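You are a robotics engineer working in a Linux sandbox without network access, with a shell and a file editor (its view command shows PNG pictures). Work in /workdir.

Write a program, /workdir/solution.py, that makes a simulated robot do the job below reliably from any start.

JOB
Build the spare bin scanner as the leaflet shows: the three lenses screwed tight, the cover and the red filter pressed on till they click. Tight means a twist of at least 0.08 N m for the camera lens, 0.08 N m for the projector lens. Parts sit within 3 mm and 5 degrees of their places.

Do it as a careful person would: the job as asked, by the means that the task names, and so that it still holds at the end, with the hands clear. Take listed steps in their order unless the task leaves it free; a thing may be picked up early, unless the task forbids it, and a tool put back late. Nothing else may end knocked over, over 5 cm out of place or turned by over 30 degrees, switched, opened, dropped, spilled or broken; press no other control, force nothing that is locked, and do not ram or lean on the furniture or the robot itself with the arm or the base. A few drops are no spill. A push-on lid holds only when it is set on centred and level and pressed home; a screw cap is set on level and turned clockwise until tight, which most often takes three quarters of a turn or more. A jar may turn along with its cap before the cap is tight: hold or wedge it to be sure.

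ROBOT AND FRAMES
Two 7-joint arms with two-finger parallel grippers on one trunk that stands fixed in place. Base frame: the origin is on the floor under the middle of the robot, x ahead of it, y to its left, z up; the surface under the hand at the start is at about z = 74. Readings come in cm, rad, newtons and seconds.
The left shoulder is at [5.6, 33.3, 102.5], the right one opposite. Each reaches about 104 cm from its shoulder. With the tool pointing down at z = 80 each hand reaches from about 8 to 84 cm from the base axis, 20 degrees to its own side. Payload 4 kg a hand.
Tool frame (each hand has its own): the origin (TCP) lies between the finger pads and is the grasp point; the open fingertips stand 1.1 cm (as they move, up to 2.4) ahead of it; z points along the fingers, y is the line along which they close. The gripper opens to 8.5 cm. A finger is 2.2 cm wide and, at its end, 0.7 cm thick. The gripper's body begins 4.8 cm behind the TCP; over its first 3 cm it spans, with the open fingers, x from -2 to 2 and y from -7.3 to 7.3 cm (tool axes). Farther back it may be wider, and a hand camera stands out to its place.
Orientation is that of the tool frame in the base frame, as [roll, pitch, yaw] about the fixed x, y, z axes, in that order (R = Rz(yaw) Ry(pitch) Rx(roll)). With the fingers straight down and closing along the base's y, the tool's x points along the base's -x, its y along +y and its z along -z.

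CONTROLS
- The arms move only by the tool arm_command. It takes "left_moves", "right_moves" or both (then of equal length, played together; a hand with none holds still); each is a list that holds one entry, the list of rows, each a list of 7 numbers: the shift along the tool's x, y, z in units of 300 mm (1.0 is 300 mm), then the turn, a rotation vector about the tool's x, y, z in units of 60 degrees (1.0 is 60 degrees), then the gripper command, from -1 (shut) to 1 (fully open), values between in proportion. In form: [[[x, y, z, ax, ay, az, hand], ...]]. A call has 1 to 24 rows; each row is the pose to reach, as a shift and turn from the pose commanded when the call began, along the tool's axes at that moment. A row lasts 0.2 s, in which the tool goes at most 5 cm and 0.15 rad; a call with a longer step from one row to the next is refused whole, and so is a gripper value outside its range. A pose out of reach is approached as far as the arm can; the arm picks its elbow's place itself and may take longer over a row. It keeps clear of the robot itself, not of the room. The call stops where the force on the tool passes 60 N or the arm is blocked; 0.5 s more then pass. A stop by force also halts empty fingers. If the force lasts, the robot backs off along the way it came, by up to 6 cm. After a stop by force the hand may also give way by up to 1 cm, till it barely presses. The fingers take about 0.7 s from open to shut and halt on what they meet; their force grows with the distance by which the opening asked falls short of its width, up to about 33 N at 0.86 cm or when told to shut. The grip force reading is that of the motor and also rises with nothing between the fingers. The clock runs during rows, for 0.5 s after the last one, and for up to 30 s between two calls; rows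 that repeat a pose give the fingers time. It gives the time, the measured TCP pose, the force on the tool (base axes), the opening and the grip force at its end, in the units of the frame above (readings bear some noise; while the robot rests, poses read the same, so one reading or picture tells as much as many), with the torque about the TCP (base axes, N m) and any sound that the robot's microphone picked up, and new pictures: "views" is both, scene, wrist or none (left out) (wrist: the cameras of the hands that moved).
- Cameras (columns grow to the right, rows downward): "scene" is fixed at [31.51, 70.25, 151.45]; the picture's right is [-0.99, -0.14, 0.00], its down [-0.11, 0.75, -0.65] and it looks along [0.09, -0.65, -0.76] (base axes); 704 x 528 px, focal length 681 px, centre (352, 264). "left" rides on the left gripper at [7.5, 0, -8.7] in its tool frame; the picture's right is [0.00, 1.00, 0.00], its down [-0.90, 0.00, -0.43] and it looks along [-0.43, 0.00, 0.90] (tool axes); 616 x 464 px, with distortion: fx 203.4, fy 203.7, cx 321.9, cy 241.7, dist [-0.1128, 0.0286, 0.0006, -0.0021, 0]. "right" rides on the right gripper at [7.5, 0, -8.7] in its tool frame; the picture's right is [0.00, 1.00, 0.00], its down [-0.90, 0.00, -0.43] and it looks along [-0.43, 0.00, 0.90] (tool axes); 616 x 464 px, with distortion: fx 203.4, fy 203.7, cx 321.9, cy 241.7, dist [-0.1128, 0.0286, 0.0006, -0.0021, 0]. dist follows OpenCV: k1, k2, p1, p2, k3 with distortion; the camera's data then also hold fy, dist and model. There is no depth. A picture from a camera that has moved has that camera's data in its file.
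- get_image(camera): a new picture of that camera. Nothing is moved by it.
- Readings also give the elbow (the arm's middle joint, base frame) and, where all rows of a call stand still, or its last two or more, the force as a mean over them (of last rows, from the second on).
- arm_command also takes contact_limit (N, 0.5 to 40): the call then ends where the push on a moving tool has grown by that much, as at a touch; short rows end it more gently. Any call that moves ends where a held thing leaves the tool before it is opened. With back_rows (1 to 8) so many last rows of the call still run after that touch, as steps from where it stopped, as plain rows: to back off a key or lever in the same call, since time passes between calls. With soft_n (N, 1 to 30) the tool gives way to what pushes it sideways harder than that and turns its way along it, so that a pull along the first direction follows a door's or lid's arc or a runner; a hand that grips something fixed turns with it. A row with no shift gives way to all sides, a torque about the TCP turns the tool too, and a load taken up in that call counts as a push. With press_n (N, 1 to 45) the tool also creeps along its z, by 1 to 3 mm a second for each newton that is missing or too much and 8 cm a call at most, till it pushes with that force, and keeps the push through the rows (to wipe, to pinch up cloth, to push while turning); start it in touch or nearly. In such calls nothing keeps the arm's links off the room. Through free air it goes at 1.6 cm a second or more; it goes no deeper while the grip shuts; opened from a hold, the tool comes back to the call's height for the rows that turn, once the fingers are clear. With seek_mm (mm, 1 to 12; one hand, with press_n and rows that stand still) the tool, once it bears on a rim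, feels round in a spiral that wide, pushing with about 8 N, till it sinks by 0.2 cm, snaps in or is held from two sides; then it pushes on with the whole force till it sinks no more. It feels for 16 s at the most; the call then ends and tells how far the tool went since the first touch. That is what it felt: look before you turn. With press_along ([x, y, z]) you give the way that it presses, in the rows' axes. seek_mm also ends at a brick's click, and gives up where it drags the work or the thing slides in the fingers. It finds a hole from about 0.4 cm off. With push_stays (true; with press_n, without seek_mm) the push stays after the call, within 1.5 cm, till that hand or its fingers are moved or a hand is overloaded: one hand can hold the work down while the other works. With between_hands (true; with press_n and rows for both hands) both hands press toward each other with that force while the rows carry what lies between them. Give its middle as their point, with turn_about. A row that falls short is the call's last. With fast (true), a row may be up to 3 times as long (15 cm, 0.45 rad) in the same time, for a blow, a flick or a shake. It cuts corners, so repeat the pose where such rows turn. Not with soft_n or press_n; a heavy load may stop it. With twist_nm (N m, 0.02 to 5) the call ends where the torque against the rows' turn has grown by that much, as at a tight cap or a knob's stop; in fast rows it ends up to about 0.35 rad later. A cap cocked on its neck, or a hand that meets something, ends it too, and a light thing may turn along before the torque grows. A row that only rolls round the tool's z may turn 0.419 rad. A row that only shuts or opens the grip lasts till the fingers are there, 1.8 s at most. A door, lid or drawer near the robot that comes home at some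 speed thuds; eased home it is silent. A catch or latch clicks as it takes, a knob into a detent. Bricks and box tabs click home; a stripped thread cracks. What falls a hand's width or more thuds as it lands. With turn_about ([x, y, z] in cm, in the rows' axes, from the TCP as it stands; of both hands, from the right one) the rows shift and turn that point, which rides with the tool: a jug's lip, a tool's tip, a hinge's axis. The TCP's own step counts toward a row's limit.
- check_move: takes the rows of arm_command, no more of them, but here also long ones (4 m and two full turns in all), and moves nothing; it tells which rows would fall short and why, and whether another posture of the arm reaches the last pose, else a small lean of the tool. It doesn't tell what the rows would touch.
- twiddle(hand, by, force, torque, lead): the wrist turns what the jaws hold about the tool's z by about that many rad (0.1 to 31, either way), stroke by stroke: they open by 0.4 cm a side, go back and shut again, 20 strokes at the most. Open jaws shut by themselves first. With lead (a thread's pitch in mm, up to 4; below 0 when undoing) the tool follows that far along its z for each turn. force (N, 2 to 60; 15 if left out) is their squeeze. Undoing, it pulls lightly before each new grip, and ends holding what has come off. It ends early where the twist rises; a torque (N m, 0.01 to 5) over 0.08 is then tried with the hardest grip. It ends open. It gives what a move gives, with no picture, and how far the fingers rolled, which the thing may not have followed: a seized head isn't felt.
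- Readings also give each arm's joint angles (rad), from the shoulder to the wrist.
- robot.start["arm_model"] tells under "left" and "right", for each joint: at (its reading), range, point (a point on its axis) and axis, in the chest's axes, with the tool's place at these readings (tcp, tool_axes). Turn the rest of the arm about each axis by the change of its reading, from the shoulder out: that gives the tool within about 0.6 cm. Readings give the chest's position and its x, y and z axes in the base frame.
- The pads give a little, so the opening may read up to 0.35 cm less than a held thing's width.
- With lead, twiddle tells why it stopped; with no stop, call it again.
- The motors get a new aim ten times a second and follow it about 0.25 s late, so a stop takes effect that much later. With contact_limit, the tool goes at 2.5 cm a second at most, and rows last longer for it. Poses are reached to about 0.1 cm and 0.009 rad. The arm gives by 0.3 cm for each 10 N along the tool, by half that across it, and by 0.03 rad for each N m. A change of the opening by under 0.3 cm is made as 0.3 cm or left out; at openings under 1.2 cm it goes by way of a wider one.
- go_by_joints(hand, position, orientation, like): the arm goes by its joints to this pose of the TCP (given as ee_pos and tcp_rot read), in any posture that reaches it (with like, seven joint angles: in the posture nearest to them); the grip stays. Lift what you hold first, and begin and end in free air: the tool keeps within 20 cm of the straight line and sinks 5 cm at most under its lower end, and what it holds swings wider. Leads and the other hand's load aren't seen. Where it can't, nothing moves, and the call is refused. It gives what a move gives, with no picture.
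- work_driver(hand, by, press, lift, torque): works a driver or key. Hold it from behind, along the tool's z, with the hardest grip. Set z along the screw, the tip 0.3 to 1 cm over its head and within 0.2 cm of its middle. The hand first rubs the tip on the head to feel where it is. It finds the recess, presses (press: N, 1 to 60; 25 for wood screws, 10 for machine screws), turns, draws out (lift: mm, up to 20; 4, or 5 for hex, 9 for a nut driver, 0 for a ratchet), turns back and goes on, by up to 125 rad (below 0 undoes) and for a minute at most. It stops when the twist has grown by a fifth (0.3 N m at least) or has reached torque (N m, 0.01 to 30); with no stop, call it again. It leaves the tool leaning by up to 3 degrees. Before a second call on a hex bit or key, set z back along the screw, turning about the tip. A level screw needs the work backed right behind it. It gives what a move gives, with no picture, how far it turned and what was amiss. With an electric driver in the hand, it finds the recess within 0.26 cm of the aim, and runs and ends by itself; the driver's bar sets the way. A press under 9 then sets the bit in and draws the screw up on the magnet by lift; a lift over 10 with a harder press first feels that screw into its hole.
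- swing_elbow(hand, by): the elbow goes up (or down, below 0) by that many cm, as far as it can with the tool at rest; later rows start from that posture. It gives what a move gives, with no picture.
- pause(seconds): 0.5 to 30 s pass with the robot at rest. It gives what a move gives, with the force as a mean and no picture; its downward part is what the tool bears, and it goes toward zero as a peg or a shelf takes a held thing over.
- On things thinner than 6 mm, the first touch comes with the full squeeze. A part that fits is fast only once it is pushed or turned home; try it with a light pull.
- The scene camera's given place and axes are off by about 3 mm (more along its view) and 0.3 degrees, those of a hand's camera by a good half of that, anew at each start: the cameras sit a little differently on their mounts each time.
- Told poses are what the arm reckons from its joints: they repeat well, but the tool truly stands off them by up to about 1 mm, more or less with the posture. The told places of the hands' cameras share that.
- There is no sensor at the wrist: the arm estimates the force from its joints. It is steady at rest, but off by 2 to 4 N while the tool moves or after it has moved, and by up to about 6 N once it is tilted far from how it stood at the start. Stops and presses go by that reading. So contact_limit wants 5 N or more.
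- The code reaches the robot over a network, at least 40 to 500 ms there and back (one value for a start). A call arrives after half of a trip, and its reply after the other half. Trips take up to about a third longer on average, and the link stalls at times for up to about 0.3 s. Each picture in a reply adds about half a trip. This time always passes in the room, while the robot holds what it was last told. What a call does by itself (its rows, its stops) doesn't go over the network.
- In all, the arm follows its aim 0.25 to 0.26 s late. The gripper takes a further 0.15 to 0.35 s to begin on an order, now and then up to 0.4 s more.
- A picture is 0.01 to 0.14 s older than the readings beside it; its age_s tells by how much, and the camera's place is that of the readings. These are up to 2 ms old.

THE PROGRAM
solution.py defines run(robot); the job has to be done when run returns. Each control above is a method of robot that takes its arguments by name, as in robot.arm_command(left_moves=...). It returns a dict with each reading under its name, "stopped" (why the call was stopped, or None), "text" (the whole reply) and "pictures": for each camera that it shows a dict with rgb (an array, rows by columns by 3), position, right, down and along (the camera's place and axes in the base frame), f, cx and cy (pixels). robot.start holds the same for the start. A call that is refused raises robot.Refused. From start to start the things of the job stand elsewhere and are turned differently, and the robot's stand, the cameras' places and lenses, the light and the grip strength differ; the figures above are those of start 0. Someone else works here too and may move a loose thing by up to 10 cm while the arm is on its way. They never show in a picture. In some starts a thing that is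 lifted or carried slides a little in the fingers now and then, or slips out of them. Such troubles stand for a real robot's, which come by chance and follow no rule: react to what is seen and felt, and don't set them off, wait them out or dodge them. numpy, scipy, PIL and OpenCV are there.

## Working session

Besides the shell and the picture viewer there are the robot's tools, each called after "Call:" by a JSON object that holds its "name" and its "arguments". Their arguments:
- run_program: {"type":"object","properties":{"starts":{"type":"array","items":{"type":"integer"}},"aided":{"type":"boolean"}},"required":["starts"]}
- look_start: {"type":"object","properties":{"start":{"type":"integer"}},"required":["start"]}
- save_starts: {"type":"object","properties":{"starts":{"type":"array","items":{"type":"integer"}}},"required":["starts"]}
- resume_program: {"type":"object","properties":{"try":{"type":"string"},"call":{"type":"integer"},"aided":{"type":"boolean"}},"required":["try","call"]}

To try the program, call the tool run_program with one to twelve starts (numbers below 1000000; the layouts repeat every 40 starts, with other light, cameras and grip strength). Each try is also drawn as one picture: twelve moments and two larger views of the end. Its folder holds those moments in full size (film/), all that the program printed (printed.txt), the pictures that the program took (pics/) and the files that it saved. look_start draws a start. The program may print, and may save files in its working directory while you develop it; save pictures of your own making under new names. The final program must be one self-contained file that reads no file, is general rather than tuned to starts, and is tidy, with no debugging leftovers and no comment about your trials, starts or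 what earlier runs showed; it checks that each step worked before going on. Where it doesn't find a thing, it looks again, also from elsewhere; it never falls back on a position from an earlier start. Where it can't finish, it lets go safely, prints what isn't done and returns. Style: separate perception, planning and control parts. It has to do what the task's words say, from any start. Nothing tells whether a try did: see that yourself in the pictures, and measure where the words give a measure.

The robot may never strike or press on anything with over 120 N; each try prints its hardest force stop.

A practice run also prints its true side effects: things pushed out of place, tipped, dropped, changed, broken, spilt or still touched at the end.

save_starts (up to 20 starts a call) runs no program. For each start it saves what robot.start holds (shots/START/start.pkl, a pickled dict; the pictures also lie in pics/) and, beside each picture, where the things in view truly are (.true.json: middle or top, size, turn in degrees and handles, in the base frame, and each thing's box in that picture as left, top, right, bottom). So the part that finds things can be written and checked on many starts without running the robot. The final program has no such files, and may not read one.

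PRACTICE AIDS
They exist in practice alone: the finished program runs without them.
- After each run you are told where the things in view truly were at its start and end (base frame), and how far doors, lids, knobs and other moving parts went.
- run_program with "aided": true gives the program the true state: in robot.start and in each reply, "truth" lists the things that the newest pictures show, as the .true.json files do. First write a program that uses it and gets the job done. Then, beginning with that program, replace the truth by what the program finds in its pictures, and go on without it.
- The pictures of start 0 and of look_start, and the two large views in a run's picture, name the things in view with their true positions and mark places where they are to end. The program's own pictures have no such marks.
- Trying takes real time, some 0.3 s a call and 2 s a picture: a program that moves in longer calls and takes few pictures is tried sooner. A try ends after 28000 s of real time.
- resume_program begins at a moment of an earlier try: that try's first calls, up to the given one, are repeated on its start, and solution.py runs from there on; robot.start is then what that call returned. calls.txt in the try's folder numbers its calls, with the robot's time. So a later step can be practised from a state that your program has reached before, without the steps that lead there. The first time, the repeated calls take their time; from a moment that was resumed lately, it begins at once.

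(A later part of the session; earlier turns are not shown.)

```bash
cd /workdir; sed -n 228,268p src/20_shapes.py; cat src/40_search.py src/45_parts.py
```

```text
def scanner_shape():
    """The chassis with its cover on."""
    shape = Shape('scanner', 0.7).block(15.0, 4.0, 0, 0.6, foot=0).solid((-13.8, -2.8, 0), (13.8, 2.8, 4.6))
    for x in SLOTS:
        shape.rectangle(x, -3.4, 0.8, 0.4, 0.62)
    return shape.rectangle(0, 0, 13.8, 2.8, 4.6).circle(1.3, 4.6, -11).circle(1.3, 4.6, 11).circle(1.45, 4.6, -2.5)


def board_shape():
    """The kit board with its card rack and its strip for the lenses."""
    shape = Shape('kit board', 1.5).block(31.0, 16.5, 0, 1.0, foot=0)
    shape.solid((-28.2, -7.0, 0), (-26.2, 9.0, 2.1)).rectangle(-27.2, 1.0, 1.0, 8.0, 2.1)
    return shape.solid((19.3, -5.7, 0), (22.7, 13.3, 1.4)).rectangle(21.0, 3.8, 1.7, 9.5, 1.4, 0.5)


def basket_shape():
    shape = Shape('basket', 1.2, 2).solid((-12.5, -16.0, 0), (12.5, 16.0, 7.0)).solid((-11.5, -13.0, 0), (11.5, 13.0, 9.5))
    for side in (-1, 1):
        shape.line((12.3 * side, -14, 7.0), (12.3 * side, 14, 7.0)).line((-10.5, 15.7 * side, 7.0), (10.5, 15.7 * side, 7.0))
    return shape


CAMERA_MODULE = module_shape('camera module', 1.45, 1.45, 1.2, 4, 'orange').paint(ring_points(1.08, 3.7), -1)
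PROJECTOR_MODULE = module_shape('projector module', 2.2, 1.8, 1.32, 2, 'pale')
HEAT_SINK = heat_sink_shape()
GREEN_CARD, BLUE_CARD = card_shape('green'), card_shape('blue')
CAMERA_LENS = (Shape('camera lens', 0.6, 0, 'black').drum(0.8, 0, 0.45, foot=0.6).drum(1.47, 0.45, 3.3)
               .circle(1.05, 3.3, weight=0.7).circle(1.49, 1.2, weight=0.7).circle(1.49, 1.4, weight=0.7)
               .paint(ring_points(1.47, 0.85, 2.0, 2.9)).paint(ring_points(0.8, 0.15), -1))
PROJECTOR_LENS = (Shape('projector lens', 0.6, 0, 'silver').drum(0.9, 0, 0.45, foot=0.6).drum(1.68, 0.45, 3.3)
                  .drum(1.4, 3.3, 3.9, foot=0.5).circle(0.98, 3.9)
                  .paint(ring_points(1.68, 1.0, 2.8) + ring_points(1.2, 3.9)))
FILTER = (Shape('filter', 0.6, 0, 'red').drum(1.73, 0, 1.3).circle(1.3, 1.3)
          .paint(ring_points(1.73, 0.6) + ring_points(1.55, 0, 1.3)))
CHASSIS, COVER, SCANNER = chassis_shape(), cover_shape(), scanner_shape()
BOARD, BASKET = board_shape(), basket_shape()
LEAFLET = Shape('leaflet', 2.0).solid((-21.5, 0, 0), (21.5, 10.0, 30.0))
LEAFLET_LEAN = pose(turn=(-27 * DEG, 0, 0))             # about its foot edge
SHOULDER = Shape('shoulder', 2.0, 0).drum(9.0, -34.0, 8.0)
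CARDS, LENSES = (GREEN_CARD, BLUE_CARD), (CAMERA_LENS, PROJECTOR_LENS)

# ======================================================================
# Perception: searching the table
# ======================================================================

class Level:
    """A level plane, divided into cells, on which pictures are laid as if seen from above."""

    def __init__(self, middle, half, z, cell=0.3):
        xs, ys = (middle[i] + np.arange(-half[i], half[i], cell) for i in (0, 1))
        self.points, self.cell = np.stack(np.meshgrid(xs, ys, [z]), -1)[:, :, 0], cell

    def lay(self, view):
        """A view's colours in the cells, and how well it sees each."""
        uv = view.project(self.points)
        seen = cv2.erode((sample(view.clear, uv) > 200).astype(np.float32), np.ones((3, 3)))
        return view.colours(uv), seen * (20 / length(self.points - view.eye)).astype(np.float32) ** 3

    def mean(self, views, feature):
        """Mean over the views of a feature of the laid pictures; zero where none sees."""
        total, weights = 0, 1e-3
        for view in views:
            colours, weight = self.lay(view)
            total, weights = total + np.atleast_3d(feature(colours)) * weight[..., None], weights + weight[..., None]
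        return total / weights

    def smooth(self, values, width):
        return cv2.GaussianBlur(values, (0, 0), width / self.cell)

    def peaks(self, values, apart, count, least):
        """The cells of the highest values that lie some way apart."""
        values, out = values.copy(), []
        while len(out) < count and values.max() > least:
            out.append(np.unravel_index(values.argmax(), values.shape))
            cv2.circle(values, (int(out[-1][1]), int(out[-1][0])), int(apart / self.cell), least, -1)
        return out

    def sweep(self, maps, stencil, yaws, count):
        """The best flat poses of a stencil: a function of the yaw that gives points and their weights on the maps."""
        best, best_yaw = np.full(maps.shape[:2], -1e6, np.float32), np.zeros(maps.shape[:2])
        layers = [np.ascontiguousarray(layer, np.float32) for layer in np.moveaxis(maps, -1, 0)]
        for yaw in yaws:
            points, weights = stencil(yaw)
            cells = np.round(apply(flat_pose(0, 0, 0, yaw), points)[:, :2] / self.cell).astype(int)
            reach = np.abs(cells).max(0)
            kernel = np.zeros((2 * reach[1] + 1, 2 * reach[0] + 1, len(layers)), np.float32)
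            np.add.at(kernel, (cells[:, 1] + reach[1], cells[:, 0] + reach[0]), weights)
            score = sum(cv2.filter2D(layer, -1, kernel[..., i], borderType=cv2.BORDER_CONSTANT)
                        for i, layer in enumerate(layers))
            best_yaw[score > best] = yaw
            best = np.maximum(best, score)
        return [flat_pose(*self.points[cell], best_yaw[cell]) for cell in self.peaks(best, 1.5, count, 0)]


def slope_tensor(colours):
    roots = np.sqrt(colours + np.float32(0.15))
    gx, gy = cv2.Sobel(roots, -1, 1, 0), cv2.Sobel(roots, -1, 0, 1)
    return np.stack([(gx * gx).sum(-1), (gx * gy).sum(-1), (gy * gy).sum(-1)], -1)


def edge_directions(colours):
    """Edges as vectors at twice the angle of their normal, of length 0 to 1."""
    xx, xy, yy = np.moveaxis(slope_tensor(colours), -1, 0)
    return np.stack([xx - yy, 2 * xy], -1) / (xx + yy + 0.05)[..., None]


def find_flat(shape, views, middle, half, foot, height, yaws, count=3):
    """Searches a stretch of the table for a large standing thing by its edges at one height: pose and its share."""
    edges = shape.edges[np.abs(shape.edges[:, 2] - height) < 0.01]
    margin = length(edges[:, :2]).max()
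    level = Level(middle, np.add(half, margin), foot + height, 0.4)

    def stencil(yaw):
        twice = 2 * (np.arctan2(edges[:, 4], edges[:, 3]) + yaw)
        return edges[:, :3], -np.c_[np.cos(twice), np.sin(twice)]

    maps = level.smooth(level.mean(views, edge_directions), 0.3)
    poses = [shifted(T, -UP * height) for T in level.sweep(maps, stencil, yaws, 4 * count)
             if np.all(np.abs(T[:2, 3] - middle[:2]) < half)][:count]
    if not poses:
        return None, 0.0
    if shape.symmetry == 1 and np.ptp(yaws) > 2:
        poses += [turned(T, UP * np.pi) for T in poses]
    poses = refine(shape, np.array(poses), views, (6, 4, 3, 2, 1.5), STANDING)
    score, share, _ = judge(shape, poses, views)
    return poses[score.argmax()], share[score.argmax()]


def find_board(views):
    return find_flat(BOARD, views, (50, 0), (20, 25), TABLE_TOP, 1.0, np.arange(-110, -69, 1.5) * DEG)


def find_on_board(shape, views, board):
    """The cover, or the chassis with or without it."""
    height = 3.0 if shape is COVER else 0.6
    return find_flat(shape, views, board[:2, 3], (24, 30), BOARD_TOP, height, np.arange(0, 180, 2.5) * DEG)


def find_basket(views, board):
    return find_flat(BASKET, views, apply(board, (-48, 19, 0))[:2], (10, 6), TABLE_TOP, 7.0,
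                     yaw_of(board) + np.arange(-6, 7, 1.5) * DEG)[0]


def find_leaflet(views, board):
    """The leaflet's leaning sheet, by its foot edge: paper behind, none in front."""
    level = Level(apply(board, (0, 24, 0)), (12, 40), TABLE_TOP, 0.4)
    paper = level.mean(views, lambda colours: likeness(colours, 'paper'))
    behind, around = lattice((-20.8, 0.3, 0), (20.8, 1.5, 0), 0.6), lattice((-23, -1.2, 0), (23, -0.4, 0), 0.8)
    ends = np.vstack([lattice((x - 1, 0, 0), (x + 1, 1, 0), 0.4) for x in (-23, 23)])
    weights = np.r_[np.ones(len(behind)), -np.ones(len(around) + len(ends))][:, None]
    found = level.sweep(paper, lambda yaw: (np.vstack([behind, around, ends]), weights),
                        yaw_of(board) + np.arange(-20, 21, 1.5) * DEG, 1)
    return found[0] @ LEAFLET_LEAN if found else None


def find_cloth(views, board):
    """The folded shirt beside the board, as a block."""
    level = Level(apply(board, (48, 10, 0)), (30, 16), TABLE_TOP + 2, 0.4)
    cloth = (level.mean(views, lambda colours: likeness(colours, 'orange'))[..., 0] > 0.6).astype(np.uint8)
    cells = level.points[cv2.morphologyEx(cloth, cv2.MORPH_OPEN, np.ones((15, 15))) > 0]
    if not len(cells):
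        return None
    lo, hi = cells.min(0), cells.max(0)
    return Shape('shirt', 2.0).solid((lo[0], lo[1], TABLE_TOP), (hi[0], hi[1], TABLE_TOP + 4.0))


def board_grey(views):
    """The colour that a camera gives to the kit board, which is most of what is not green before the robot."""
    points = lattice((32, -25, BOARD_TOP), (62, 25, BOARD_TOP), 1.0)
    colours = np.vstack([sample(view.rgb, view.project(points))[view.sees(points)] for view in views]).astype(np.float32)
    return np.median(colours[colours[:, 1] < 1.09 * (colours[:, 0] + colours[:, 2]) / 2], axis=0)


FLAT = (BOARD, CHASSIS, COVER, SCANNER)         # things that a part may lie on


def resting_turns(shape, tilts):
    """Turns of a part with these tilts (degrees), about 25 degrees apart."""
    spins = np.arange(0, 2 * np.pi / shape.symmetry - 0.01, np.pi / 8) if shape.symmetry else [0]
    leans = [tilt * DEG * np.array([np.cos(a), np.sin(a), 0]) for tilt in tilts
             for a in np.linspace(0, 2 * np.pi, max(1, round(13 * np.sin(tilt * DEG))), endpoint=False)]
    return (pose(turn=leans)[:, None] @ pose(turn=np.outer(spins, UP))).reshape(-1, 4, 4)


def ground_under(points, things):
    """Height of the table, or of the flat things on it, under points."""
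    height = np.full(points.shape[:-1], TABLE_TOP)
    for thing in things:
        if thing.shape in FLAT:
            local = apply(inverse(thing.pose), points)[..., :2]
            for lo, hi in thing.shape.boxes:
                over = np.all((local > lo[:2]) & (local < hi[:2]), axis=-1)
                height = np.where(over, np.maximum(height, thing.pose[2, 3] + hi[2]), height)
            for x, half_x, half_y in POCKETS if thing.shape is CHASSIS else ():
                over = np.all(np.abs(local - (x, 0)) < (half_x + 0.2, half_y + 0.2), axis=-1)
                height = np.where(over, thing.pose[2, 3] + 1.0, height)
    return height


def height_over_ground(shape, poses, things):
    points = apply(poses, shape.skin)
    return np.min(points[..., 2] - ground_under(points, things), axis=-1)


def best_views(views, point, count):
    """Near views of a point from differing directions."""
    around = point + lattice((-1.5, -1.5, 0), (1.5, 1.5, 1.5), 1.5)
    merit = np.array([view.sees(around).mean() ** 2 / length(view.eye - point) for view in views])
    sight = unit(np.reshape([view.eye for view in views], (-1, 3)) - point)
    chosen = []
    while len(chosen) < count and np.any(merit > 0.002):
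        chosen.append(merit.argmax())
        merit *= ramp(length(sight - sight[chosen[-1]]), 0, 0.35)
    return [views[i] for i in chosen]


def distinct(shape, poses, score, count):
    """The best poses of a stack, no two alike."""
    middles, chosen = apply(poses, [shape.middle])[:, 0], []
    for i in np.argsort(-score):
        spin = wrap(yaw_of(inverse(poses[chosen]) @ poses[i]) * shape.symmetry)
        alike = (length(middles[chosen] - middles[i]) < 0.25) & (poses[chosen, :3, 2] @ poses[i, :3, 2] > 0.99)
        if not np.any(alike & (np.abs(spin) < 0.3)):
            chosen.append(i)
        if len(chosen) == count:
            break
    return poses[chosen]


def rank(shape, poses, views, things):
    """Like judge, and poses count for less that float, lie in another thing or stand on their head."""
    score, share, sought = judge(shape, poses, views)
    share = share * np.minimum(sought / (0.28 * shape.edges[:, 6] @ shape.edges[:, 7]), 1)
    off = np.clip(np.abs(height_over_ground(shape, poses, things)) - 0.3, 0, 1)
    core = apply(poses, (shape.corners[::3] + shape.middle) / 2)
    for thing in things:
        if thing.shape not in FLAT:
            off += 3 * np.mean(thing.clearance(core) < 0, axis=1)
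    return score - 2.5 * off - 1.5 * ramp(tilt_of(poses), 100 * DEG, 120 * DEG), share - 0.1 * off


def spill(shape, poses, views, spot):
    """How much of the part's colour that the pictures show round a spot lies outside the part's outline."""
    if shape.colour not in ('orange', 'red'):
        return 0.0
    outside, total = 0.0, 8.0
    for view in views:
        around = spot + lattice((-2.8, -2.8, 0), (2.8, 2.8, 0), 0.4) @ view.camera[:3, :3].T
        around = around[(likeness(view.colours(view.project(around)), shape.colour) > 0.7) & view.sees(around)]
        beyond = apply(inverse(poses), around + 6 * unit(around - view.eye))
        outside += np.sum(~shape.hides(beyond, apply(inverse(poses), [view.eye]), skin=-0.12), 1)
        total += len(around)
    return outside / total


def set_down(shape, turns, places, things):
    """Poses with these turns that touch the ground under these places."""
    poses = shifted(turns, places - apply(turns, [shape.middle])[:, 0])
    return shifted(poses, -np.outer(height_over_ground(shape, poses, things), UP))


def first_guesses(shape, spot, known, things, chance):
    """Poses from which to begin a fit; the cover is too long to turn much as it falls."""
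    if shape is COVER:
        yaws, leans = chance.normal(yaw_of(known), 0.1, 2000), chance.normal(0, (0.4, 0.05, 0), (2000, 3))
        turns, scatter = pose(turn=np.outer(yaws, UP)) @ pose(turn=leans), 4.0
    else:
        turns, scatter = np.concatenate([resting_turns(shape, (0, 0, 0, 0, 20, 20, 40, 65, 90))] * (1 if shape.symmetry else 3)), 0.5
    return set_down(shape, turns, spot + chance.normal(0, scatter, (len(turns), 3)), things)


def further_guesses(shape, best, things, chance):
    """Poses that look much like the best ones so far."""
    if shape is COVER:
        return np.repeat(best, 100, 0) @ pose(*chance.normal(0, [[(3, 0.8, 0.4)], [(0.2, 0.01, 0.01)]], (2, 100 * len(best), 3)))
    quarters = pose(turn=np.vstack([np.eye(3) * k * np.pi / 2 for k in (0, 0, 1, 2, 3)]))
    turns = (best.take([0, 0, 0, -2, -1], axis=0, mode='wrap')[:, None] @ quarters).reshape(-1, 4, 4)
    turns = pose(turn=chance.normal(0, 0.15, (len(turns), 3))) @ turns
    return set_down(shape, turns, apply(best[0], shape.middle) + chance.normal(0, 0.35, (len(turns), 3)), things)


def fit_part(shape, spot, views, things, known=None):
    """Finds how a part lies at about this spot, among other things; a pose that it is known to have had helps."""
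    near = [thing for thing in things if thing.clearance(spot) < 6 + shape.size.max() / 2]
    screened = best_views([view.among(near) for view in views], spot + 3 * UP * (shape is COVER), 4)
    if not screened:
        return None
    quick = [view.among([]) for view in screened[:2]]
    chance = np.random.default_rng(len(views))

    def improve(poses, stages):
        for used, reaches, keep in stages:
            poses = refine(shape, poses, used, reaches)
            score = rank(shape, poses, used, near)[0] - 15 * spill(shape, poses, used[:2], spot)
            poses = distinct(shape, poses, score, keep)
        return poses

    poses = first_guesses(shape, spot, known, near, chance)
    best = improve(poses, ((quick, (7, 5), 40), (screened[:3], (4, 3), 10), (screened, (2.5, 2), 3)))
    if known is not None:
        best = np.concatenate([best, known[None]])
    for _ in range(3):
        before, poses = best[0], np.concatenate([best, further_guesses(shape, best, near, chance)])
        best = improve(poses, ((screened[:3], (5, 3), 10), (screened, (2.5, 2, 1.5), 3)))
        if distance(best[0], before) < 0.15 and best[0, :3, 2] @ before[:3, 2] > 0.995:
            break
    fit = Thing(shape, best[0], rank(shape, best[:1], screened, near)[1][0], resting=False)
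    return come_to_rest(fit, screened, things)


def set_flat(shape, T, things):
    """The nearest pose in which a part rests flat on the ground; None if there is none close by."""
    upward = T[2, :3]
    faces = np.eye(3) if shape.symmetry else np.array([UP, unit(upward * (1, 1, 0))])
    face = faces[np.abs(faces @ upward).argmax()]
    if abs(face @ upward) < np.cos(11 * DEG):
        return None
    flat = turned(T, turn_onto(T[:3, :3] @ face * np.sign(face @ upward), UP), apply(T, shape.middle))
    flat = shifted(flat, UP * (ground_under(apply(flat, shape.middle), things) - apply(flat, shape.corners)[:, 2].min()))
    inner = apply(flat, shape.skin - 0.3 * unit(shape.skin - shape.middle))
    return flat if np.all(inner[:, 2] > ground_under(inner, things) - 0.05) else None


def come_to_rest(part, views, things):
    """The part resting flat on the ground if the pictures bear that out, else as it was fitted."""
    flat = set_flat(part.shape, part.pose, things)
    if flat is not None:
        flat = refine(part.shape, flat[None], views, (3, 2, 1.5), STANDING)
        share = judge(part.shape, np.array([flat[0], part.pose]), views)[1]
        if share[0] > 0.8 * share[1]:
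            return Thing(part.shape, flat[0], part.share)
    return part


def blueness(card, views):
    """Above zero if a card at this pose looks blue, below zero if it looks green."""
    samples, total, weights = GREEN_CARD.patches[GREEN_CARD.patches[:, 6] > 0], 0.0, 1.0
    for view in views:
        points = apply(card, samples[:, :3])
        weight = ramp(np.sum(unit(view.eye - points) * (samples[:, 3:6] @ card[:3, :3].T), -1), 0.1, 0.5) * view.sees(points)
        _, green, blue = view.colours(view.project(points)).T
        total, weights = total + weight @ ((blue - green) / (blue + green) - 0.04), weights + weight.sum()
    return total / weights


def cards_in_rack(views, board):
    """The cards that stand in the rack's slots."""
    slots = board.pose @ pose([(-27.2, y, 1.0) for y in (6.0, -4.0)])
    views = [view.among([board]) for view in best_views(views, slots[:, :3, 3].mean(0), 4)]
    if not views:
        return []
    slots = refine(GREEN_CARD, slots, views, (3, 2, 1.5), (0.3, 0.3, 0.001, 1e-4, 1e-4, 0.03))
    share = np.maximum(*(judge(shape, slots, views)[1] for shape in CARDS))
    blue = np.array([blueness(slot, views) for slot in slots]) * (share > SURE)
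    return [Thing(BLUE_CARD if blue[i] > blue[1 - i] else GREEN_CARD, slots[i], share[i]) for i in (0, 1) if share[i] > SURE]


class Spots:
    """Places in a stretch of the table where something small stands out, and the colours there."""

    NAMES = ('orange', 'red', 'green', 'blue', 'black', 'pale')

    def __init__(self, views, things, middle, half):
        self.level = Level(middle, half, BOARD_TOP)
        self.level.points[..., 2] = np.maximum(ground_under(self.level.points, things), BOARD_TOP) + 1.2
        self.maps = dict(zip(('corners',) + self.NAMES, np.moveaxis(self.level.mean(views, self._features), -1, 0)))

    def _features(self, colours):
        inside = cv2.erode((colours.max(-1) > 0.04).astype(np.float32), np.ones((5, 5)))
        xx, xy, yy = np.moveaxis(self.level.smooth(slope_tensor(colours) * inside[..., None], 0.8), -1, 0)
        least = (xx + yy) / 2 - np.sqrt((xx - yy) ** 2 / 4 + xy * xy)
        return np.stack([least / (least + 0.12)] + [likeness(colours, name) for name in self.NAMES], -1)

    def of(self, colour, things, count):
        """The likeliest spots for a part of this colour, clear of the things known."""
        level = self.level
        evidence = level.smooth(self.maps[colour], 0.9)
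        if colour in ('black', 'pale'):
            evidence = self.maps['corners'] * (0.3 + np.minimum(evidence, 0.45))
        for thing in things:
            if thing.shape is not BOARD:
                under = level.points - UP * (1.1 if thing.shape in FLAT else 0.0)
                evidence = evidence * (0.1 + 0.9 * ramp(thing.clearance(under), 0.0, 0.9))
        evidence = level.smooth(evidence, 1.0 if colour == 'pale' else 0.4)
        return [level.points[cell] for cell in level.peaks(evidence, 3.0, count, 0.03)]


SURE, LIKELY = 0.5, 0.36                        # shares of a fit


def find_parts(wanted, views, things, middle, half, hints):
    """Searches a stretch of the table for the wanted small parts, apart from the things known; hints are likely poses."""
    spots, found = Spots(views, things, middle, half), []
    for colour in ('green', 'blue', 'orange', 'red', 'black', 'pale'):
        missing = [shape for shape in wanted if shape.colour.replace('silver', 'pale') == colour]
        fits = []
        for count, spot in enumerate(spots.of(colour, things + found, len(missing) + 3) if missing else [], 1):
            fits += filter(None, (fit_part(shape, spot, views, things + found) for shape in dict.fromkeys(missing)))
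            chosen = choose(missing, fits)
            if len(chosen) == len(missing) and min(fit.share for fit in chosen) > SURE - 0.05 * (count - len(missing)):
                break
        found += choose(missing, fits + fit_hints(missing, hints, views, things + found))
    return found


def find_cover(views, things, board, scanner, hints):
    """The cover, flat on the board or else as it may have fallen."""
    T, share = find_on_board(COVER, [view.without([scanner]) for view in views], board.pose)
    fits = [Thing(COVER, T, share)] + fit_hints([COVER], hints, views, things)
    return choose([COVER], [fit for fit in fits if fit.share > 0.42])


def fit_hints(wanted, hints, views, things):
    return list(filter(None, (fit_part(hint.shape, hint.middle, views, things, hint.pose) for hint in hints if hint.shape in wanted)))


def choose(wanted, fits):
    """The best fits, one for each wanted shape and no two at one place."""
    wanted, chosen = list(wanted), []
    for fit in sorted(fits, key=lambda fit: -fit.share):
        if fit.shape in wanted and fit.share > LIKELY and all(length(fit.middle - c.middle) > 2.3 for c in chosen):
            wanted.remove(fit.shape)
            chosen.append(fit)
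    return chosen
```

```bash
cd /workdir; cat src/48_world.py src/50_reach.py
```

```text
# ======================================================================
# Perception: what is known of the table
# ======================================================================

def closer_fit(shape, T, views, leeway, scatter):
    """A known pose made exact by new views: the pose and its share."""
    starts = shifted(np.tile(T, (9, 1, 1)), scatter * lattice((-1, -1, 0), (1, 1, 0), 1))
    poses = refine(shape, starts, views, (5, 4, 3, 2, 1.5), leeway)
    score, share, _ = judge(shape, poses, views)
    return poses[score.argmax()], share[score.argmax()]


def agree(part, T, within, tilt):
    """Whether a fitted pose is about that of an upright part."""
    return length(apply(T, part.shape.middle) - part.middle) < within and tilt_of(T) < tilt


def well_known(part):
    """Whether a part can be gripped without a study; cards and the heat sink look much alike in other poses."""
    return bool(part.views) or part.resting and part.share > SURE and part.shape not in CARDS + (HEAT_SINK,)


class World:
    """The things on the table, and the parts that are still to be fitted."""

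    def __init__(self, needed, fixed):
        self.needed, self.fixed = list(needed), list(fixed)
        self.board = self.scanner = None
        self.slots = dict(zip(CARDS, SLOTS))
        self.loose, self.fitted = [], []        # the fitted parts' poses are in the scanner's frame

    def seated(self):
        return [Thing(part.shape, self.scanner.pose @ part.pose) for part in self.fitted]

    def things(self, but=None):
        known = [self.board, self.scanner] + self.fixed + self.seated() + self.loose
        return [thing for thing in known if thing is not None and thing is not but]

    def around(self, thing):
        return [other for other in self.things(thing) if other.clearance(thing.middle) < 8 + thing.shape.size.max() / 2]

    def missing(self):
        return list((Counter(self.needed) - Counter(part.shape for part in self.loose)).elements())

    def scanner_top(self):
        return max(apply(thing.pose, thing.shape.corners)[:, 2].max() for thing in [self.scanner] + self.seated())

    def note_fitted(self, part):
        self.needed.remove(part.shape)
        if part.shape is COVER:
            self.scanner.shape, self.fitted = SCANNER, []
        else:
            self.fitted.append(Thing(part.shape, inverse(self.scanner.pose) @ part.pose))

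    def find_board(self, views):
        T, share = find_board(views)
        if share > 0.3:
            self.board = Thing(BOARD, T, share)
        return share > 0.3

    def find_surroundings(self, views):
        basket, leaflet, shirt = (find(views, self.board.pose) for find in (find_basket, find_leaflet, find_cloth))
        found = [Thing(BASKET, basket), Thing(LEAFLET, leaflet), Thing(shirt, pose())]
        self.fixed += [thing for thing in found if thing.shape is not None and thing.pose is not None]

    def find_scanner(self, views):
        shape = self.scanner.shape if self.scanner else CHASSIS
        T, share = find_on_board(shape, views, self.board.pose)
        if share > LIKELY:
            self.scanner = Thing(shape, T, share)
        return share > LIKELY

    def read_marks(self, views):
        """Which slot has the green mark beside it, and which the blue."""
        marks = apply(self.scanner.pose, [(x, -3.4, 0.62) for x in SLOTS])
        votes = 0
        for view in views:
            colours = view.colours(view.project(marks))
            votes += (likeness(colours, 'green') - likeness(colours, 'blue')) * view.among([self.scanner]).sees(marks) @ (1, -1)
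        self.slots = dict(zip(CARDS, SLOTS if votes >= 0 else SLOTS[::-1]))

    def check_scanner(self, view, load=None):
        """Makes the scanner's pose exact for this hand; false if the view doesn't show it there."""
        screens = self.around(self.scanner) + ([Thing(load.shape, view.tool @ load.pose)] if load else [])
        T, share = closer_fit(self.scanner.shape, self.scanner.pose, [view.among(screens)], (1, 1, 0.1, 0.002, 0.002, 0.1), 0.2)
        if share > SURE:
            self.scanner.pose, self.scanner.share = flat_pose(T[0, 3], T[1, 3], BOARD_TOP, yaw_of(T)), share
        return share > SURE

    def check_part(self, part, views):
        """Makes a part's pose exact; false if the new views don't show it there."""
        views, earlier = ([view.among(self.around(part)) for view in some] for some in (views, part.views))
        leeway = (1, 1, 0.06, 1e-4, 1e-4, 0.5) if part.resting else (0.5, 0.5, 0.3, 0.15, 0.15, 0.15)
        T, _ = closer_fit(part.shape, part.pose, views + earlier, leeway, 0.15 if earlier else 0.35)
        share = judge(part.shape, T[None], views)[1][0]
        if share > LIKELY:
            part.pose, part.share = shifted(T, part.resting * (part.pose - T)[2, 3] * UP), share
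        return share > LIKELY

    def study(self, part, views):
        """Fits a part anew from close views; false if they don't show it."""
        self.loose.remove(part)
        found = part if stands_in_slot(part) else fit_part(part.shape, part.middle, views, self.things(), part.pose)
        if not (views and found and found.share > LIKELY and self.check_part(found, views)):
            return False
        if found.shape in CARDS and (blueness(found.pose, views) > 0) != (found.shape is BLUE_CARD):
            return False
        found.views = tuple(views)
        self.loose.append(found)
        return True

    def plainly_seated(self, part, view):
        """Whether one view leaves no doubt that a part has this pose."""
        T, share = closer_fit(part.shape, part.pose, [view.among(self.around(part))], (0.3, 0.3, 0.3, 0.1, 0.1, 0.05), 0.08)
        return share > 0.62 and agree(part, T, 0.4, 4 * DEG)

    def best_seen_seated(self, part, views):
        """Whether of all poses near by, this one explains the views best."""
        found = fit_part(part.shape, part.middle, views, self.things(but=part), part.pose)
        return bool(found) and found.share > LIKELY and agree(part, found.pose, 0.6, (15 if part.shape in CARDS else 9) * DEG)

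    def search(self, views, middle, half, hints=()):
        """Forgets the loose parts that these views show to be gone, and seeks the missing ones in a stretch of the table."""
        for part in list(self.loose):
            showing = best_views([view.among(self.around(part)) for view in views], part.middle, 3)
            if len(showing) > 1 and np.all(np.abs(part.middle[:2] - middle[:2]) < half) and not self.check_part(part, showing):
                self.loose.remove(part)
        if COVER in self.missing():
            self.loose += find_cover(views, self.things(), self.board, self.scanner, hints)
        if set(CARDS) & set(self.missing()):
            self.loose += [card for card in cards_in_rack(views, self.board) if card.shape in self.missing()
                           and all(other.clearance(card.middle) > 0.1 for other in self.loose)]
        wanted = [shape for shape in self.missing() if shape is not COVER]
        if wanted:
            self.loose += find_parts(wanted, views, self.things(), middle, half, hints)

# ======================================================================
# Planning: where a hand can go
# ======================================================================

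DOWN = pose(turn=(0, np.pi, 0))                 # fingers down, camera toward the robot
CLUTTER = Thing(Shape('clutter', 2.0).solid((0, -90, TABLE_TOP), (110, 90, 79.0)), pose())      # room for any loose part


def tool_down(at, roll, lean=(0, 0, 0)):
    return pose(at, lean) @ pose(turn=np.multiply.outer(roll, UP)) @ DOWN


def lean_of(tools):
    return np.arccos(np.clip(-tools[..., 2, 2], -1, 1))


def backed(tools, by):
    return tools @ pose((0, 0, -by))


class Kinematics:
    """An arm with its elbow up."""

    EASY = np.array([(-2.4, 2.4), (-0.3, 1.9), (-1, 1), (0.45, 2.46), (-1.6, 1.6), (0.15, 1.9), (-2.55, 2.55)])

    def __init__(self, model, chest):
        self.at, self.points = np.array(model['at']), apply(chest, model['point'])
        self.axes = unit(np.array(model['axis']) @ chest[:3, :3].T)
        tool = pose(model['tcp'])
        tool[:3, :3] = np.transpose(model['tool_axes'])
        self.tool, self.shoulder = chest @ tool, self.points[1]
        self.sign = np.sign(self.shoulder[1])

    def bearing(self, points):
        away = np.asarray(points) - self.shoulder
        return np.arctan2(away[..., 1], away[..., 0])

    def forward(self, joints):
        T, points, axes = np.tile(np.eye(4), (len(joints), 1, 1)), [], []
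        for point, axis, turn in zip(self.points, self.axes, (joints - self.at).T):
            points.append(T[:, :3, :3] @ point + T[:, :3, 3])
            axes.append(T[:, :3, :3] @ axis)
            T = T @ pose(point, np.outer(turn, axis)) @ pose(-point)
        return T @ self.tool, np.stack(points, 1), np.stack(axes, 1)

    def solve(self, tools):
        """Joint angles for a stack of tool poses, and how far (rad) they stay inside their easy ranges."""
        joints, free = np.tile([0, 0.5, 0, 1.6, 0, 1.05, 0.0], (len(tools), 1)), [0, 1, 3, 4, 5]
        joints[:, 0] = self.axes[0, 2] * self.bearing(backed(tools, 31)[:, :3, 3])
        for _ in range(12):
            T, points, axes = self.forward(joints)
            miss = np.c_[tools[:, :3, 3] - T[:, :3, 3], 30 * (tools[:, :3, 2] - T[:, :3, 2])]
            rates = np.concatenate([np.cross(axes, T[:, None, :3, 3] - points), 30 * np.cross(axes, T[:, None, :3, 2])], -1)
            rates = rates[:, free]
            step = np.linalg.solve(rates @ np.swapaxes(rates, 1, 2) + 2 * np.eye(5), rates @ miss[..., None])[..., 0]
            joints[:, free] += step / np.maximum(np.abs(step).max(1, keepdims=True) / 0.4, 1)
        joints[:, 6] = yaw_of(inverse(T) @ tools) * np.sign(np.sum(axes[:, 6] * T[:, :3, 2], 1))
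        ease = np.minimum(joints - self.EASY[:, 0], self.EASY[:, 1] - joints).min(1)
        outward = np.minimum(tools[:, 1, 3] * self.sign, points[:, 5, 1] * self.sign)
        ease = np.minimum(ease, (outward + 30) / 60)            # the other arm waits on the far side
        return joints, np.where(length(miss) < 0.2, ease, -1.0)

    def ease(self, tools):
        return self.solve(tools)[1]


@lru_cache(maxsize=None)
def hand_points(opening):
    """Points on the hand's surface, and the margin that each wants."""
    boxes = finger_boxes(opening) + HAND_BOXES
    grades = [(0.55, 0.1), (0.9, 0.15), (1.3, 0.3), (1.3, 0.3), (2.0, 0.4)] * 2 + [(2.5, 0.7), (5.0, 1.5), (2.0, 0.7), (4.0, 1.2)]
    points, margins = [], []
    for (lo, hi), (step, margin) in zip(boxes, grades):
        filled = lattice(lo, hi, step)
        points.append(filled[box_clearance(filled, lo, hi) > -0.01])
        margins += [margin] * len(points[-1])
    return np.vstack(points), np.array(margins)


def room(tools, opening, things, load=None, berth=0.0):
    """The spare room (cm, 3 at most) round a hand and its load at a stack of poses, less a berth round small parts."""
    points, margins = hand_points(round(float(opening), 1))
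    if load is not None:
        skin = load.shape.skin[::1 + len(load.shape.skin) // 250]
        points, margins = np.vstack([points, apply(load.pose, skin)]), np.r_[margins, np.zeros(len(skin))]
    cloud = apply(tools, points).astype(np.float32)
    least = cloud[..., 2] - TABLE_TOP
    for thing in things:
        corners = apply(thing.pose, thing.shape.corners)
        lo, hi = corners.min(0) - 3.5, corners.max(0) + 3.5
        near = (cloud[..., 2] < hi[2]) & (cloud[..., 0] > lo[0]) & (cloud[..., 0] < hi[0])
        near &= (cloud[..., 1] > lo[1]) & (cloud[..., 1] < hi[1])
        least[near] = np.minimum(least[near], thing.clearance(cloud[near]) - berth * (thing.shape.size.max() < 5))
    return np.minimum((least - margins).min(-1), 3.0)


def straight(start, goal, pace):
    """Poses along the straight way to a goal, one for each row of a command."""
    turn = turn_between(start, goal)
    count = int(max(distance(start, goal) / pace, length(turn) / 0.13)) + 1
    share = np.arange(1, count + 1)[:, None] / count
    return shifted(turned(np.tile(start, (count, 1, 1)), share * turn), share * (goal - start)[:3, 3])


def swing(arm, start, goal, pace):
    """Poses from start to goal that pass round the shoulder, and roll and lean in a way that the wrist allows."""
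    leans = [turn_onto(-UP, T[:3, 2]) if lean_of(T) > 1e-4 else np.zeros(3) for T in (start, goal)]
    rolls = [yaw_of(pose(turn=-lean) @ T @ DOWN) for lean, T in zip(leans, (start, goal))]
    ends = np.array([start[:3, 3], goal[:3, 3]])
    nearest = min(length((ends - arm.shoulder)[:, :2]).min(), 33.0)
    short, ways = wrap(rolls[1] - rolls[0]), []
    for fade, roll in itertools.product((1, 3), (short, short - np.copysign(2 * np.pi, short))):
        leaning = length(leans[1] - leans[0]) if fade == 1 else fade * length(np.array(leans)).max()
        count = int(max(1.1 * distance(start, goal) / pace, (abs(roll) + leaning) / 0.14)) + 1
        share = np.arange(1, count + 1)[:, None] / count
        at = ends[0] + share * (ends[1] - ends[0])
        away = (at - arm.shoulder) * (1, 1, 0)
        at += unit(away) * np.maximum(nearest - length(away), 0)[:, None]
        lean = leans[0] * ramp(share, 1 / fade, 0) + leans[1] * ramp(share, 1 - 1 / fade, 1)
        poses = tool_down(at, rolls[0] + share[:, 0] * roll, lean)
        joints = arm.solve(np.concatenate([start[None], poses]))[0]
        seam, folded = np.abs(np.diff(joints[:, 6])).max() > np.pi, joints[:, 5].min() < min(joints[[0, -1], 5].min(), 0.3) - 0.05
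        if not (seam or folded):
            return poses
        ways.append((seam, -joints[:, 5].min(), poses))
    return min(ways, key=lambda way: way[:2])[2]


def route(arm, start, goal, opening, things, load=None, pace=4.4):
    """A way up, across and down that is as low as it can be while clear of all things."""
    best, best_room = None, -np.inf
    lowest = min(start[2, 3], goal[2, 3])
    for height in lowest + np.array([0, 2, 4, 6, 9, 13, 18]):
        top, over = (shifted(T, UP * max(height - T[2, 3], 0)) for T in (start, goal))
        across = swing(arm, top, over, pace)
        spare = room(swing(arm, top, over, 1.5) if len(across) < 8 else across, opening, things + [CLUTTER], load).min()
        if spare > best_room + 0.2:
            rise = [straight(start, top, pace), top[None]] if distance(start, top) > 0.1 else []
            fall = [over[None], straight(over, goal, 2.5)] if distance(over, goal) > 0.1 else []
            best, best_room = np.concatenate(rise + [across] + fall), spare
        if spare > 1.8:
            break
    return best


def within_reach(arm, tools):
    """Tool poses moved toward or away from the shoulder to where the arm gets with ease."""
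    away = (tools[:, :3, 3] - arm.shoulder) * (1, 1, 0)
    return shifted(tools, unit(away) * (np.clip(length(away), 28, 68) - length(away))[:, None])


def viewpoints(arm, point, opening, things, load=None, height=12.0, aside=6.0):
    """Tool poses from which the camera sees a point well, from this far aside and each from another side."""
    rolls = np.arange(12) * np.pi / 6
    for lift in (0, 4, 9):
        tools = within_reach(arm, tool_down(np.asarray(point) + UP * (height + lift), rolls) @ pose((aside - 7.5, 0, 0)))
        good = (arm.ease(tools) > 0.02) & (room(tools, opening, things + [CLUTTER], load) > 1.0)
        if good.sum() >= 5:
            break
    return tools[good]


def spread_out(arm, start, tools, count):
    """A few of the tool poses, about a quarter of a roll apart, in the order of the least rolling."""
    if len(tools) <= count:
        return tools
    wrist = arm.solve(np.concatenate([start[None], tools]))[0][:, 6]
    now, wrist = wrist[0], wrist[1:]
    span = min(1.6 * (count - 1), np.ptp(wrist))
    middle = np.clip(now, wrist.min() + span / 2, wrist.max() - span / 2)
    wanted = middle + np.linspace(-span, span, count) / 2 * (1 if now < middle else -1)
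    return tools[list(dict.fromkeys(np.abs(wrist - wanted[:, None]).argmin(1)))]
```

```bash
cd /workdir; cat src/55_grasps.py
```

```text
# ======================================================================
# Planning: grasps and moves
# ======================================================================

# Widths along the part's x and y (None: not gripped that way), height of the grip's middle,
# and how far the fingertips may reach past it; the first reach is the deepest one that lets the part be fitted.
GRIPS = {
    CAMERA_MODULE: ((2.9, 2.9), 1.5, (0.0, 0.6)),
    PROJECTOR_MODULE: ((4.4, 3.6), 1.5, (0.0, 0.6)),
    HEAT_SINK: ((2.4, 4.0), 1.4, (-0.1, 0.5)),
    GREEN_CARD: ((0.4, None), 1.5, (0.0, -0.4)),
    BLUE_CARD: ((0.4, None), 1.5, (0.0, -0.4)),
    CAMERA_LENS: ((3.0, 3.0), 1.85, (0.5, 0.0)),
    PROJECTOR_LENS: ((3.4, 3.4), 1.9, (0.5, 0.0)),
    FILTER: ((3.5, 3.5), 0.65, (0.35, 0.1, -0.1)),
    COVER: ((None, 5.6), 1.5, (0.2,)),
}
HOVER = 5.5                                     # the hand stops this far from a grasp to look
SLACK = 0.9                                     # the fingers open this much wider than a part to leave it
STROKE = 2.6                                    # how far the wrist rolls in a stroke on a lens
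STEEPEST = 47 * DEG                             # lean of a hand that sets a part down


@dataclass
class Grasp:
    """A way to hold a part, and (once tried out at a place) with which hand and how well."""
    hold: np.ndarray                            # the part's pose in the tool frame
    width: float
    fitting: bool                               # along the part's axis, as fitting it needs
    merit: float = 0.0
    side: str = None
    opening: float = 0.0
    sink: float = 0.0                           # the hand is sent this much lower, to bear on the ground
    give: float = 0.38                          # the part may feel this much narrower

    def tool(self, poses):
        return poses @ inverse(self.hold)


@dataclass
class Move:
    part: Thing
    grasp: Grasp
    target: np.ndarray                          # the part's pose at the end
    final: bool                                 # to its seat, not to a stop on the way


@lru_cache(maxsize=None)
def grasps_of(shape):
    widths, height, reaches = GRIPS[shape]
    steps, out = np.arange(-12, 12) * 15 * DEG, []
    spins = steps[::6] if shape.symmetry else steps[::2]
    offsets = (0, -2.5, 2.5) if shape is COVER else (0, -0.6, 0.6) if shape.symmetry and shape not in CARDS else (0,)
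    for spin, pitch, reach, offset in itertools.product(spins, [0] if shape is COVER else steps, reaches, offsets):
        width = widths[int(abs(np.cos(spin)) > 0.5)]
        if width and not (offset and pitch):
            tool = pose(UP * height, UP * spin) @ pose(turn=(0, pitch, 0)) @ DOWN @ pose((offset, 0, reach - fingertip(width)))
            fitting = abs(pitch) <= (31 * DEG if shape in CARDS else 0) and reach <= reaches[0]
            telling = shape is HEAT_SINK and width < 3          # this width tells whether it stands or lies
            merit = 0.6 * reach - 0.3 * (offset != 0) + 0.6 * telling
            out.append(Grasp(inverse(tool), width, fitting, merit))
    if shape in CARDS:
        out += edge_grasps(shape)
    elif shape is not COVER:                    # by its two ends
        for spin, flip, reach in itertools.product(steps, (1, -1), (0.0, 0.6)):
            tool = pose(shape.middle, UP * spin) @ pose(turn=(flip * np.pi / 2, 0, 0))
            tool = tool @ pose((0, 0, reach - fingertip(shape.size[2])))
            out.append(Grasp(inverse(tool), shape.size[2], False, 0.6 * reach - 0.5))
    return out


def edge_grasps(card):
    """Grasps for a card that lies flat: by two edges, with the fingertips (or a corner of each) on the ground."""
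    out = []
    for face, roll in itertools.product((0, np.pi), (0, np.pi)):
        for pitch, height in itertools.product(np.arange(30, 76, 7.5) * DEG, (2.6, 2.0)):
            tool = pose(turn=UP * face) @ pose((0.1, 0, height), (0, pitch, 0)) @ DOWN
            tool = tool @ pose((-1.1, 0, -fingertip(4.0)), UP * roll)
            out.append(Grasp(inverse(tool), 4.0, pitch < 53 * DEG, 0.2 * height - 1.0, sink=0.38))
        for spin, width in ((0, 4.0), (np.pi / 2, 3.0)):
            tool = pose(turn=UP * face) @ pose((0.1, 0, 1.5), (0, np.pi / 2, 0)) @ DOWN
            out.append(Grasp(inverse(tool @ pose((0, 0, -fingertip(width)), UP * (roll + spin))), width, False, sink=0.38))
    return out


def rough_grasps(part):
    """Grasps from above at any angle to a part's faces; it may turn between the fingers as they shut."""
    leans = [lean * DEG * np.array([np.cos(a), np.sin(a), 0]) for lean in (15, 30) for a in np.arange(8) * np.pi / 4]
    out = []
    for lean, roll in itertools.product([np.zeros(3)] + leans, np.arange(24) * 15 * DEG):
        tool = inverse(part.pose) @ tool_down(part.middle, roll, lean)
        width = 0.3 * np.ceil(np.ptp(part.shape.corners @ tool[:3, 1]) / 0.3)
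        for reach in (0.4, -0.2) if width < 6 else ():
            out.append(Grasp(inverse(tool @ pose((0, 0, reach - fingertip(width)))), width, False, 1.5 * reach - 0.6 * width,
                             give=width - part.shape.size.min() + 0.38))
    return out


def resting_turn(shape, grasp, upright):
    """The turn in which a held part comes to rest, upright or else on its side, under the least lean of the hand."""
    back = -grasp.hold[2, :3] * (1, 1, 0) + (1e-3, 0, 0)
    if shape.symmetry:
        back = back * (np.abs(back) == np.abs(back).max())
    return pose() if upright else pose(turn=turn_onto(unit(back), UP))


def standing_on(shape, turns, spots):
    """Poses with these turns whose middles are over the spots and whose lowest points are on them."""
    corners = apply(turns, shape.corners)
    foot = np.c_[apply(turns, [shape.middle])[:, 0, :2], corners[..., 2].min(1)]
    return shifted(turns, spots - foot)


class Planner:
    """Chooses how to get a part to its seat: straight there, or by way of standing it up somewhere."""

    def __init__(self, arms):
        self.arms = arms                        # kinematics by side
        self.busy = None                        # the side that is at work
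        self.failed = []                        # sides and tool poses that came to nothing
        self.berth = 0.0                        # extra room between the fingers and other parts

    def next_move(self, part, seats, things, movable):
        """The next move toward fitting a part in one of the poses that its seat allows."""
        troubles = sum(length(tool[:3, 3] - part.middle) < 4 for _, tool in self.failed)
        for self.berth in (0.5, 0.2, 0.0) if troubles else (0.2, 0.0):
            move = troubles % 4 == 3 and self.fetch_out(part, things)
            move = move or self.plan(part, seats, things) or self.clear_way(part, seats, things, movable)
            if move:
                return move
        return self.fetch_out(part, things)

    def plan(self, part, seats, things):
        part.pose = facing_its_lean(part)
        if stands_in_slot(part):
            return self.direct(part, seats, things)
        detours = (self.lay_out, self.stand_up) if part.shape in CARDS else (self.stand_up, self.lay_out)
        return next(filter(None, (way(part, seats, things) for way in (self.direct,) + detours)), None)

    @contextlib.contextmanager
    def trying(self, side, tool):
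        """Remembers a tool pose if the work with it ends in trouble."""
        self.failed.append((side, tool))
        yield
        self.failed.pop()

    def doubt(self, side, tools):
        near = [(distance(tools, tool) < 2) & (length(turn_between(tools, tool)) < 0.3)
                for which, tool in self.failed if which == side]
        return 0.8 * np.sum(near, axis=0)

    def picks(self, part, things, wanted=lambda grasp: True, rough=False):
        """Those of the wanted grasps with which a hand can take a part where it is, the best first."""
        grasps = [grasp for grasp in (rough_grasps(part) if rough else grasps_of(part.shape))
                  if wanted(grasp) and not (grasp.sink and stands_in_slot(part))]
        tools = part.pose @ inverse(np.reshape([grasp.hold for grasp in grasps], (-1, 4, 4)))
        keep = lean_of(tools) < 62 * DEG
        grasps, tools, out = list(itertools.compress(grasps, keep)), tools[keep], []
        if not grasps:
            return out
        ease = {side: np.minimum(arm.ease(tools), arm.ease(backed(tools, HOVER))) for side, arm in self.arms.items()}
        handy = {side: 2 * np.minimum(ease[side], 0.3) + 0.1 * (side == self.busy) - self.doubt(side, tools)
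                 + 0.02 * min(part.middle[1] * arm.sign, 0) for side, arm in self.arms.items()}
        widths = np.array([grasp.width for grasp in grasps])
        for width in np.unique(widths):
            rows = np.flatnonzero((widths == width) & (np.max(list(ease.values()), axis=0) > 0))
            shut = np.minimum(*(room(shifted(tools[rows], by * UP), width, things, berth=self.berth) for by in (0, 3)))
            rows, shut = rows[shut > 0], shut[shut > 0]
            for slack in (2.0, 1.3, 0.8):
                opening = max(width + slack, 1.3)
                spare = np.min([room(backed(tools[rows], by), opening, things, berth=self.berth) for by in (0, 2, HOVER)]
                               + [shut], axis=0)
                done = spare > (0 if slack < 1 else np.minimum(0.25, shut - 0.01))
                for i, free in zip(rows[done], spare[done]):
                    merit = grasps[i].merit + 1.5 * min(free, 0.3 if part.shape is FILTER else 0.6) + 0.3 * slack
                    out += [replace(grasps[i], side=side, opening=opening, merit=merit - 0.4 * lean_of(tools[i]) + handy[side][i])
                            for side in ease if ease[side][i] > 0]
                rows, shut = rows[~done], shut[~done]
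        return sorted(out, key=lambda grasp: -grasp.merit)

    def drops(self, grasp, targets, things, rolls=(0,)):
        """How well a hand with this grasp can leave its part at each of a stack of poses; -inf where it can't."""
        arm, tools = self.arms[grasp.side], grasp.tool(targets)
        ease = np.min([arm.ease(shifted(tools, HOVER * UP))] + [arm.ease(tools @ pose(turn=UP * roll)) for roll in rolls], 0)
        merit, tools = np.full(len(tools), -np.inf), tools[ease > 0]
        opening = max(grasp.width + SLACK, 1.3)
        spare = np.min([room(tools, grasp.width, things), room(backed(tools, 2.5), opening, things)]
                       + [room(tools @ pose(turn=UP * roll), opening, things) for roll in rolls], 0)
        good = 2 * np.minimum(ease[ease > 0], 0.4) + np.minimum(spare, 0.6) - self.doubt(grasp.side, tools)
        merit[ease > 0] = np.where(spare > 0, good, -np.inf)
        return merit

    def roll_needed(self, part, grasp, targets):
        wrist = self.arms[grasp.side].solve(grasp.tool(np.concatenate([part.pose[None], targets])))[0][:, 6]
        return np.abs(wrist[1:] - wrist[0])

    def to_seat(self, part, grasps, seats, things):
        """The best move to a seat with one of these grasps."""
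        best, best_merit = None, -np.inf
        rolls = np.linspace(0, STROKE, 5) if part.shape in LENSES else (0,)
        ends = shifted(seats, 0.45 * UP) if part.shape in CARDS else seats          # a card slides home by itself
        for grasp in grasps:
            total = grasp.merit + self.drops(grasp, ends, things, rolls) - 0.08 * self.roll_needed(part, grasp, seats)
            if total.max() > best_merit:
                best, best_merit = Move(part, grasp, seats[total.argmax()], True), total.max()
        return best

    def direct(self, part, seats, things):
        picks = self.picks(part, things, lambda grasp: grasp.fitting)
        tries = 8 if part.shape.symmetry else 2
        return self.to_seat(part, [grasp for side in self.arms for grasp in [g for g in picks if g.side == side][:tries]],
                            seats, things)

    def stand_up(self, part, seats, things):
        """A move that leaves the part upright on a free spot from which it can go to its seat."""
        picks = self.picks(part, things, lambda grasp: lean_of(inverse(grasp.hold)) < STEEPEST)
        return self.stop_over(part, picks, things, True, lambda there: self.direct(there, seats, things))

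    def lay_out(self, part, seats, things):
        """A move that leaves the part on its side on a free spot where it can be stood up."""
        def open_to_stand_up(there):
            if part.shape in CARDS:
                return self.direct(there, seats, things)
            there.pose = facing_its_lean(there)
            return self.picks(there, things, lambda grasp: lean_of(inverse(grasp.hold)) < STEEPEST
                              and abs(grasp.tool(there.pose)[2, 1]) < 0.3)

        if part.shape is COVER:
            return None
        return self.stop_over(part, self.picks(part, things), things, False, open_to_stand_up)

    def stop_over(self, part, picks, things, upright, leads_on):
        """A move with one of these grasps to a free spot."""
        spots, options = free_spots(things, part.middle, part.shape), []
        spins = pose(turn=np.outer(np.arange(12) * np.pi / 6, UP))
        if part.shape is COVER:
            spins = pose(turn=np.outer(yaw_of(part.pose) + np.arange(2) * np.pi, UP))
        if part.shape in CARDS and not upright:
            picks = [grasp for grasp in picks if grasp.width > 1]
        for grasp in varied(picks, 8) if len(spots) else []:
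            turns = spins @ resting_turn(part.shape, grasp, upright)
            lean = lean_of(grasp.tool(turns[0]))
            if lean < STEEPEST + 10 * DEG:
                targets = standing_on(part.shape, np.tile(turns, (len(spots), 1, 1)), np.repeat(spots[:, :3], len(turns), 0))
                total = grasp.merit + self.drops(grasp, shifted(targets, 0.25 * UP), things) - 0.5 * lean
                total += np.repeat(spots[:, 3], len(turns)) - 0.08 * self.roll_needed(part, grasp, targets)
                options += [(total[i], grasp, targets[i]) for i in np.flatnonzero(np.isfinite(total))]
        tried = []
        for _, grasp, target in sorted(options, key=lambda option: -option[0]):
            there = Thing(part.shape, target)
            if len(tried) < 24 and not any(alike(there, other) for other in tried):
                tried.append(there)
                if leads_on(there):
                    return Move(part, grasp, target, False)
        return None

    def set_aside(self, part, picks, things, leads_on=lambda there: True):
        return self.stop_over(part, picks, things, True, leads_on) or self.stop_over(part, picks, things, False, leads_on)

    def fetch_out(self, part, things):
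        """A move that gets a part out of a tight place by any grip."""
        if stands_in_slot(part) or part.shape is COVER:
            return None
        return self.set_aside(part, self.picks(part, things) or self.picks(part, things, rough=True), things)

    def clear_way(self, part, seats, things, movable):
        """A move that takes away a loose neighbour which keeps the hands from a part or from its seat."""
        def nearness(other):
            return min(other.clearance(part.middle), other.clearance(seats[0, :3, 3]))

        for other in sorted(movable, key=nearness)[:3]:
            rest = [thing for thing in things if thing is not other]
            if nearness(other) < 10 and self.plan(part, seats, rest):
                other.pose = facing_its_lean(other)
                move = self.set_aside(other, self.picks(other, rest + [part]), rest + [part],
                                      lambda there: self.plan(part, seats, rest + [there]))
                if move:
                    return move
        return None


def alike(one, other):
    return length(one.middle - other.middle) < 1 and one.pose[:3, 2] @ other.pose[:3, 2] > 0.95


def varied(picks, count):
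    """The best grasps, with no more than two from the same hand and direction."""
    chosen = []
    for grasp in picks:
        if sum(other.side == grasp.side and length(turn_between(other.hold, grasp.hold)) < 0.2 for other in chosen) < 2:
            chosen.append(grasp)
        if len(chosen) == 2 * count:
            break
    return chosen


def facing_its_lean(part):
    """A part's pose; that of a round one is spun about its axis so that its y is level."""
    if part.shape.symmetry or abs(part.pose[2, 2]) > np.cos(DEG):
        return part.pose
    return part.pose @ pose(turn=UP * np.arctan2(part.pose[2, 1], part.pose[2, 0]))


def free_spots(things, near, shape, count=6):
    """Level places with room round them for a part: rows of x, y, z and merit."""
    board = next(thing for thing in things if thing.shape is BOARD)
    points = apply(board.pose, lattice((-46, -12, 0), (46, 14, 0), 2.0))
    heights = ground_under(points[:, None] + lattice((-3, -3, 0), (3, 3, 0), 1.5), things)
    points[:, 2] = heights[:, 0]
    points = points[(np.ptp(heights, axis=1) < 0.01) & (points[:, 2] < BOARD_TOP + 0.01)]
    along = lattice((-12, 0, 0), (12, 0, 0), 3.0) @ board.pose[:3, :3].T if shape is COVER else np.zeros((1, 3))
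    spare = np.min([thing.clearance(points[:, None] + along + UP * 0.5).min(1) for thing in things if thing is not board], 0)
    merit = np.where(spare > 3.5, 0.2 * np.minimum(spare, 7.5) - 0.01 * length(points - near), -np.inf)
    merit -= 0.04 * np.maximum(38 - points[:, 0], 0) + 0.02 * np.maximum(np.abs(points[:, 1]) - 18, 0)
    chosen = []
    while len(chosen) < count and merit.max() > -np.inf:
        chosen.append(np.r_[points[merit.argmax()], merit.max()])
        merit[length(points - chosen[-1][:3]) < 9] = -np.inf
    return np.reshape(chosen, (-1, 4))
```

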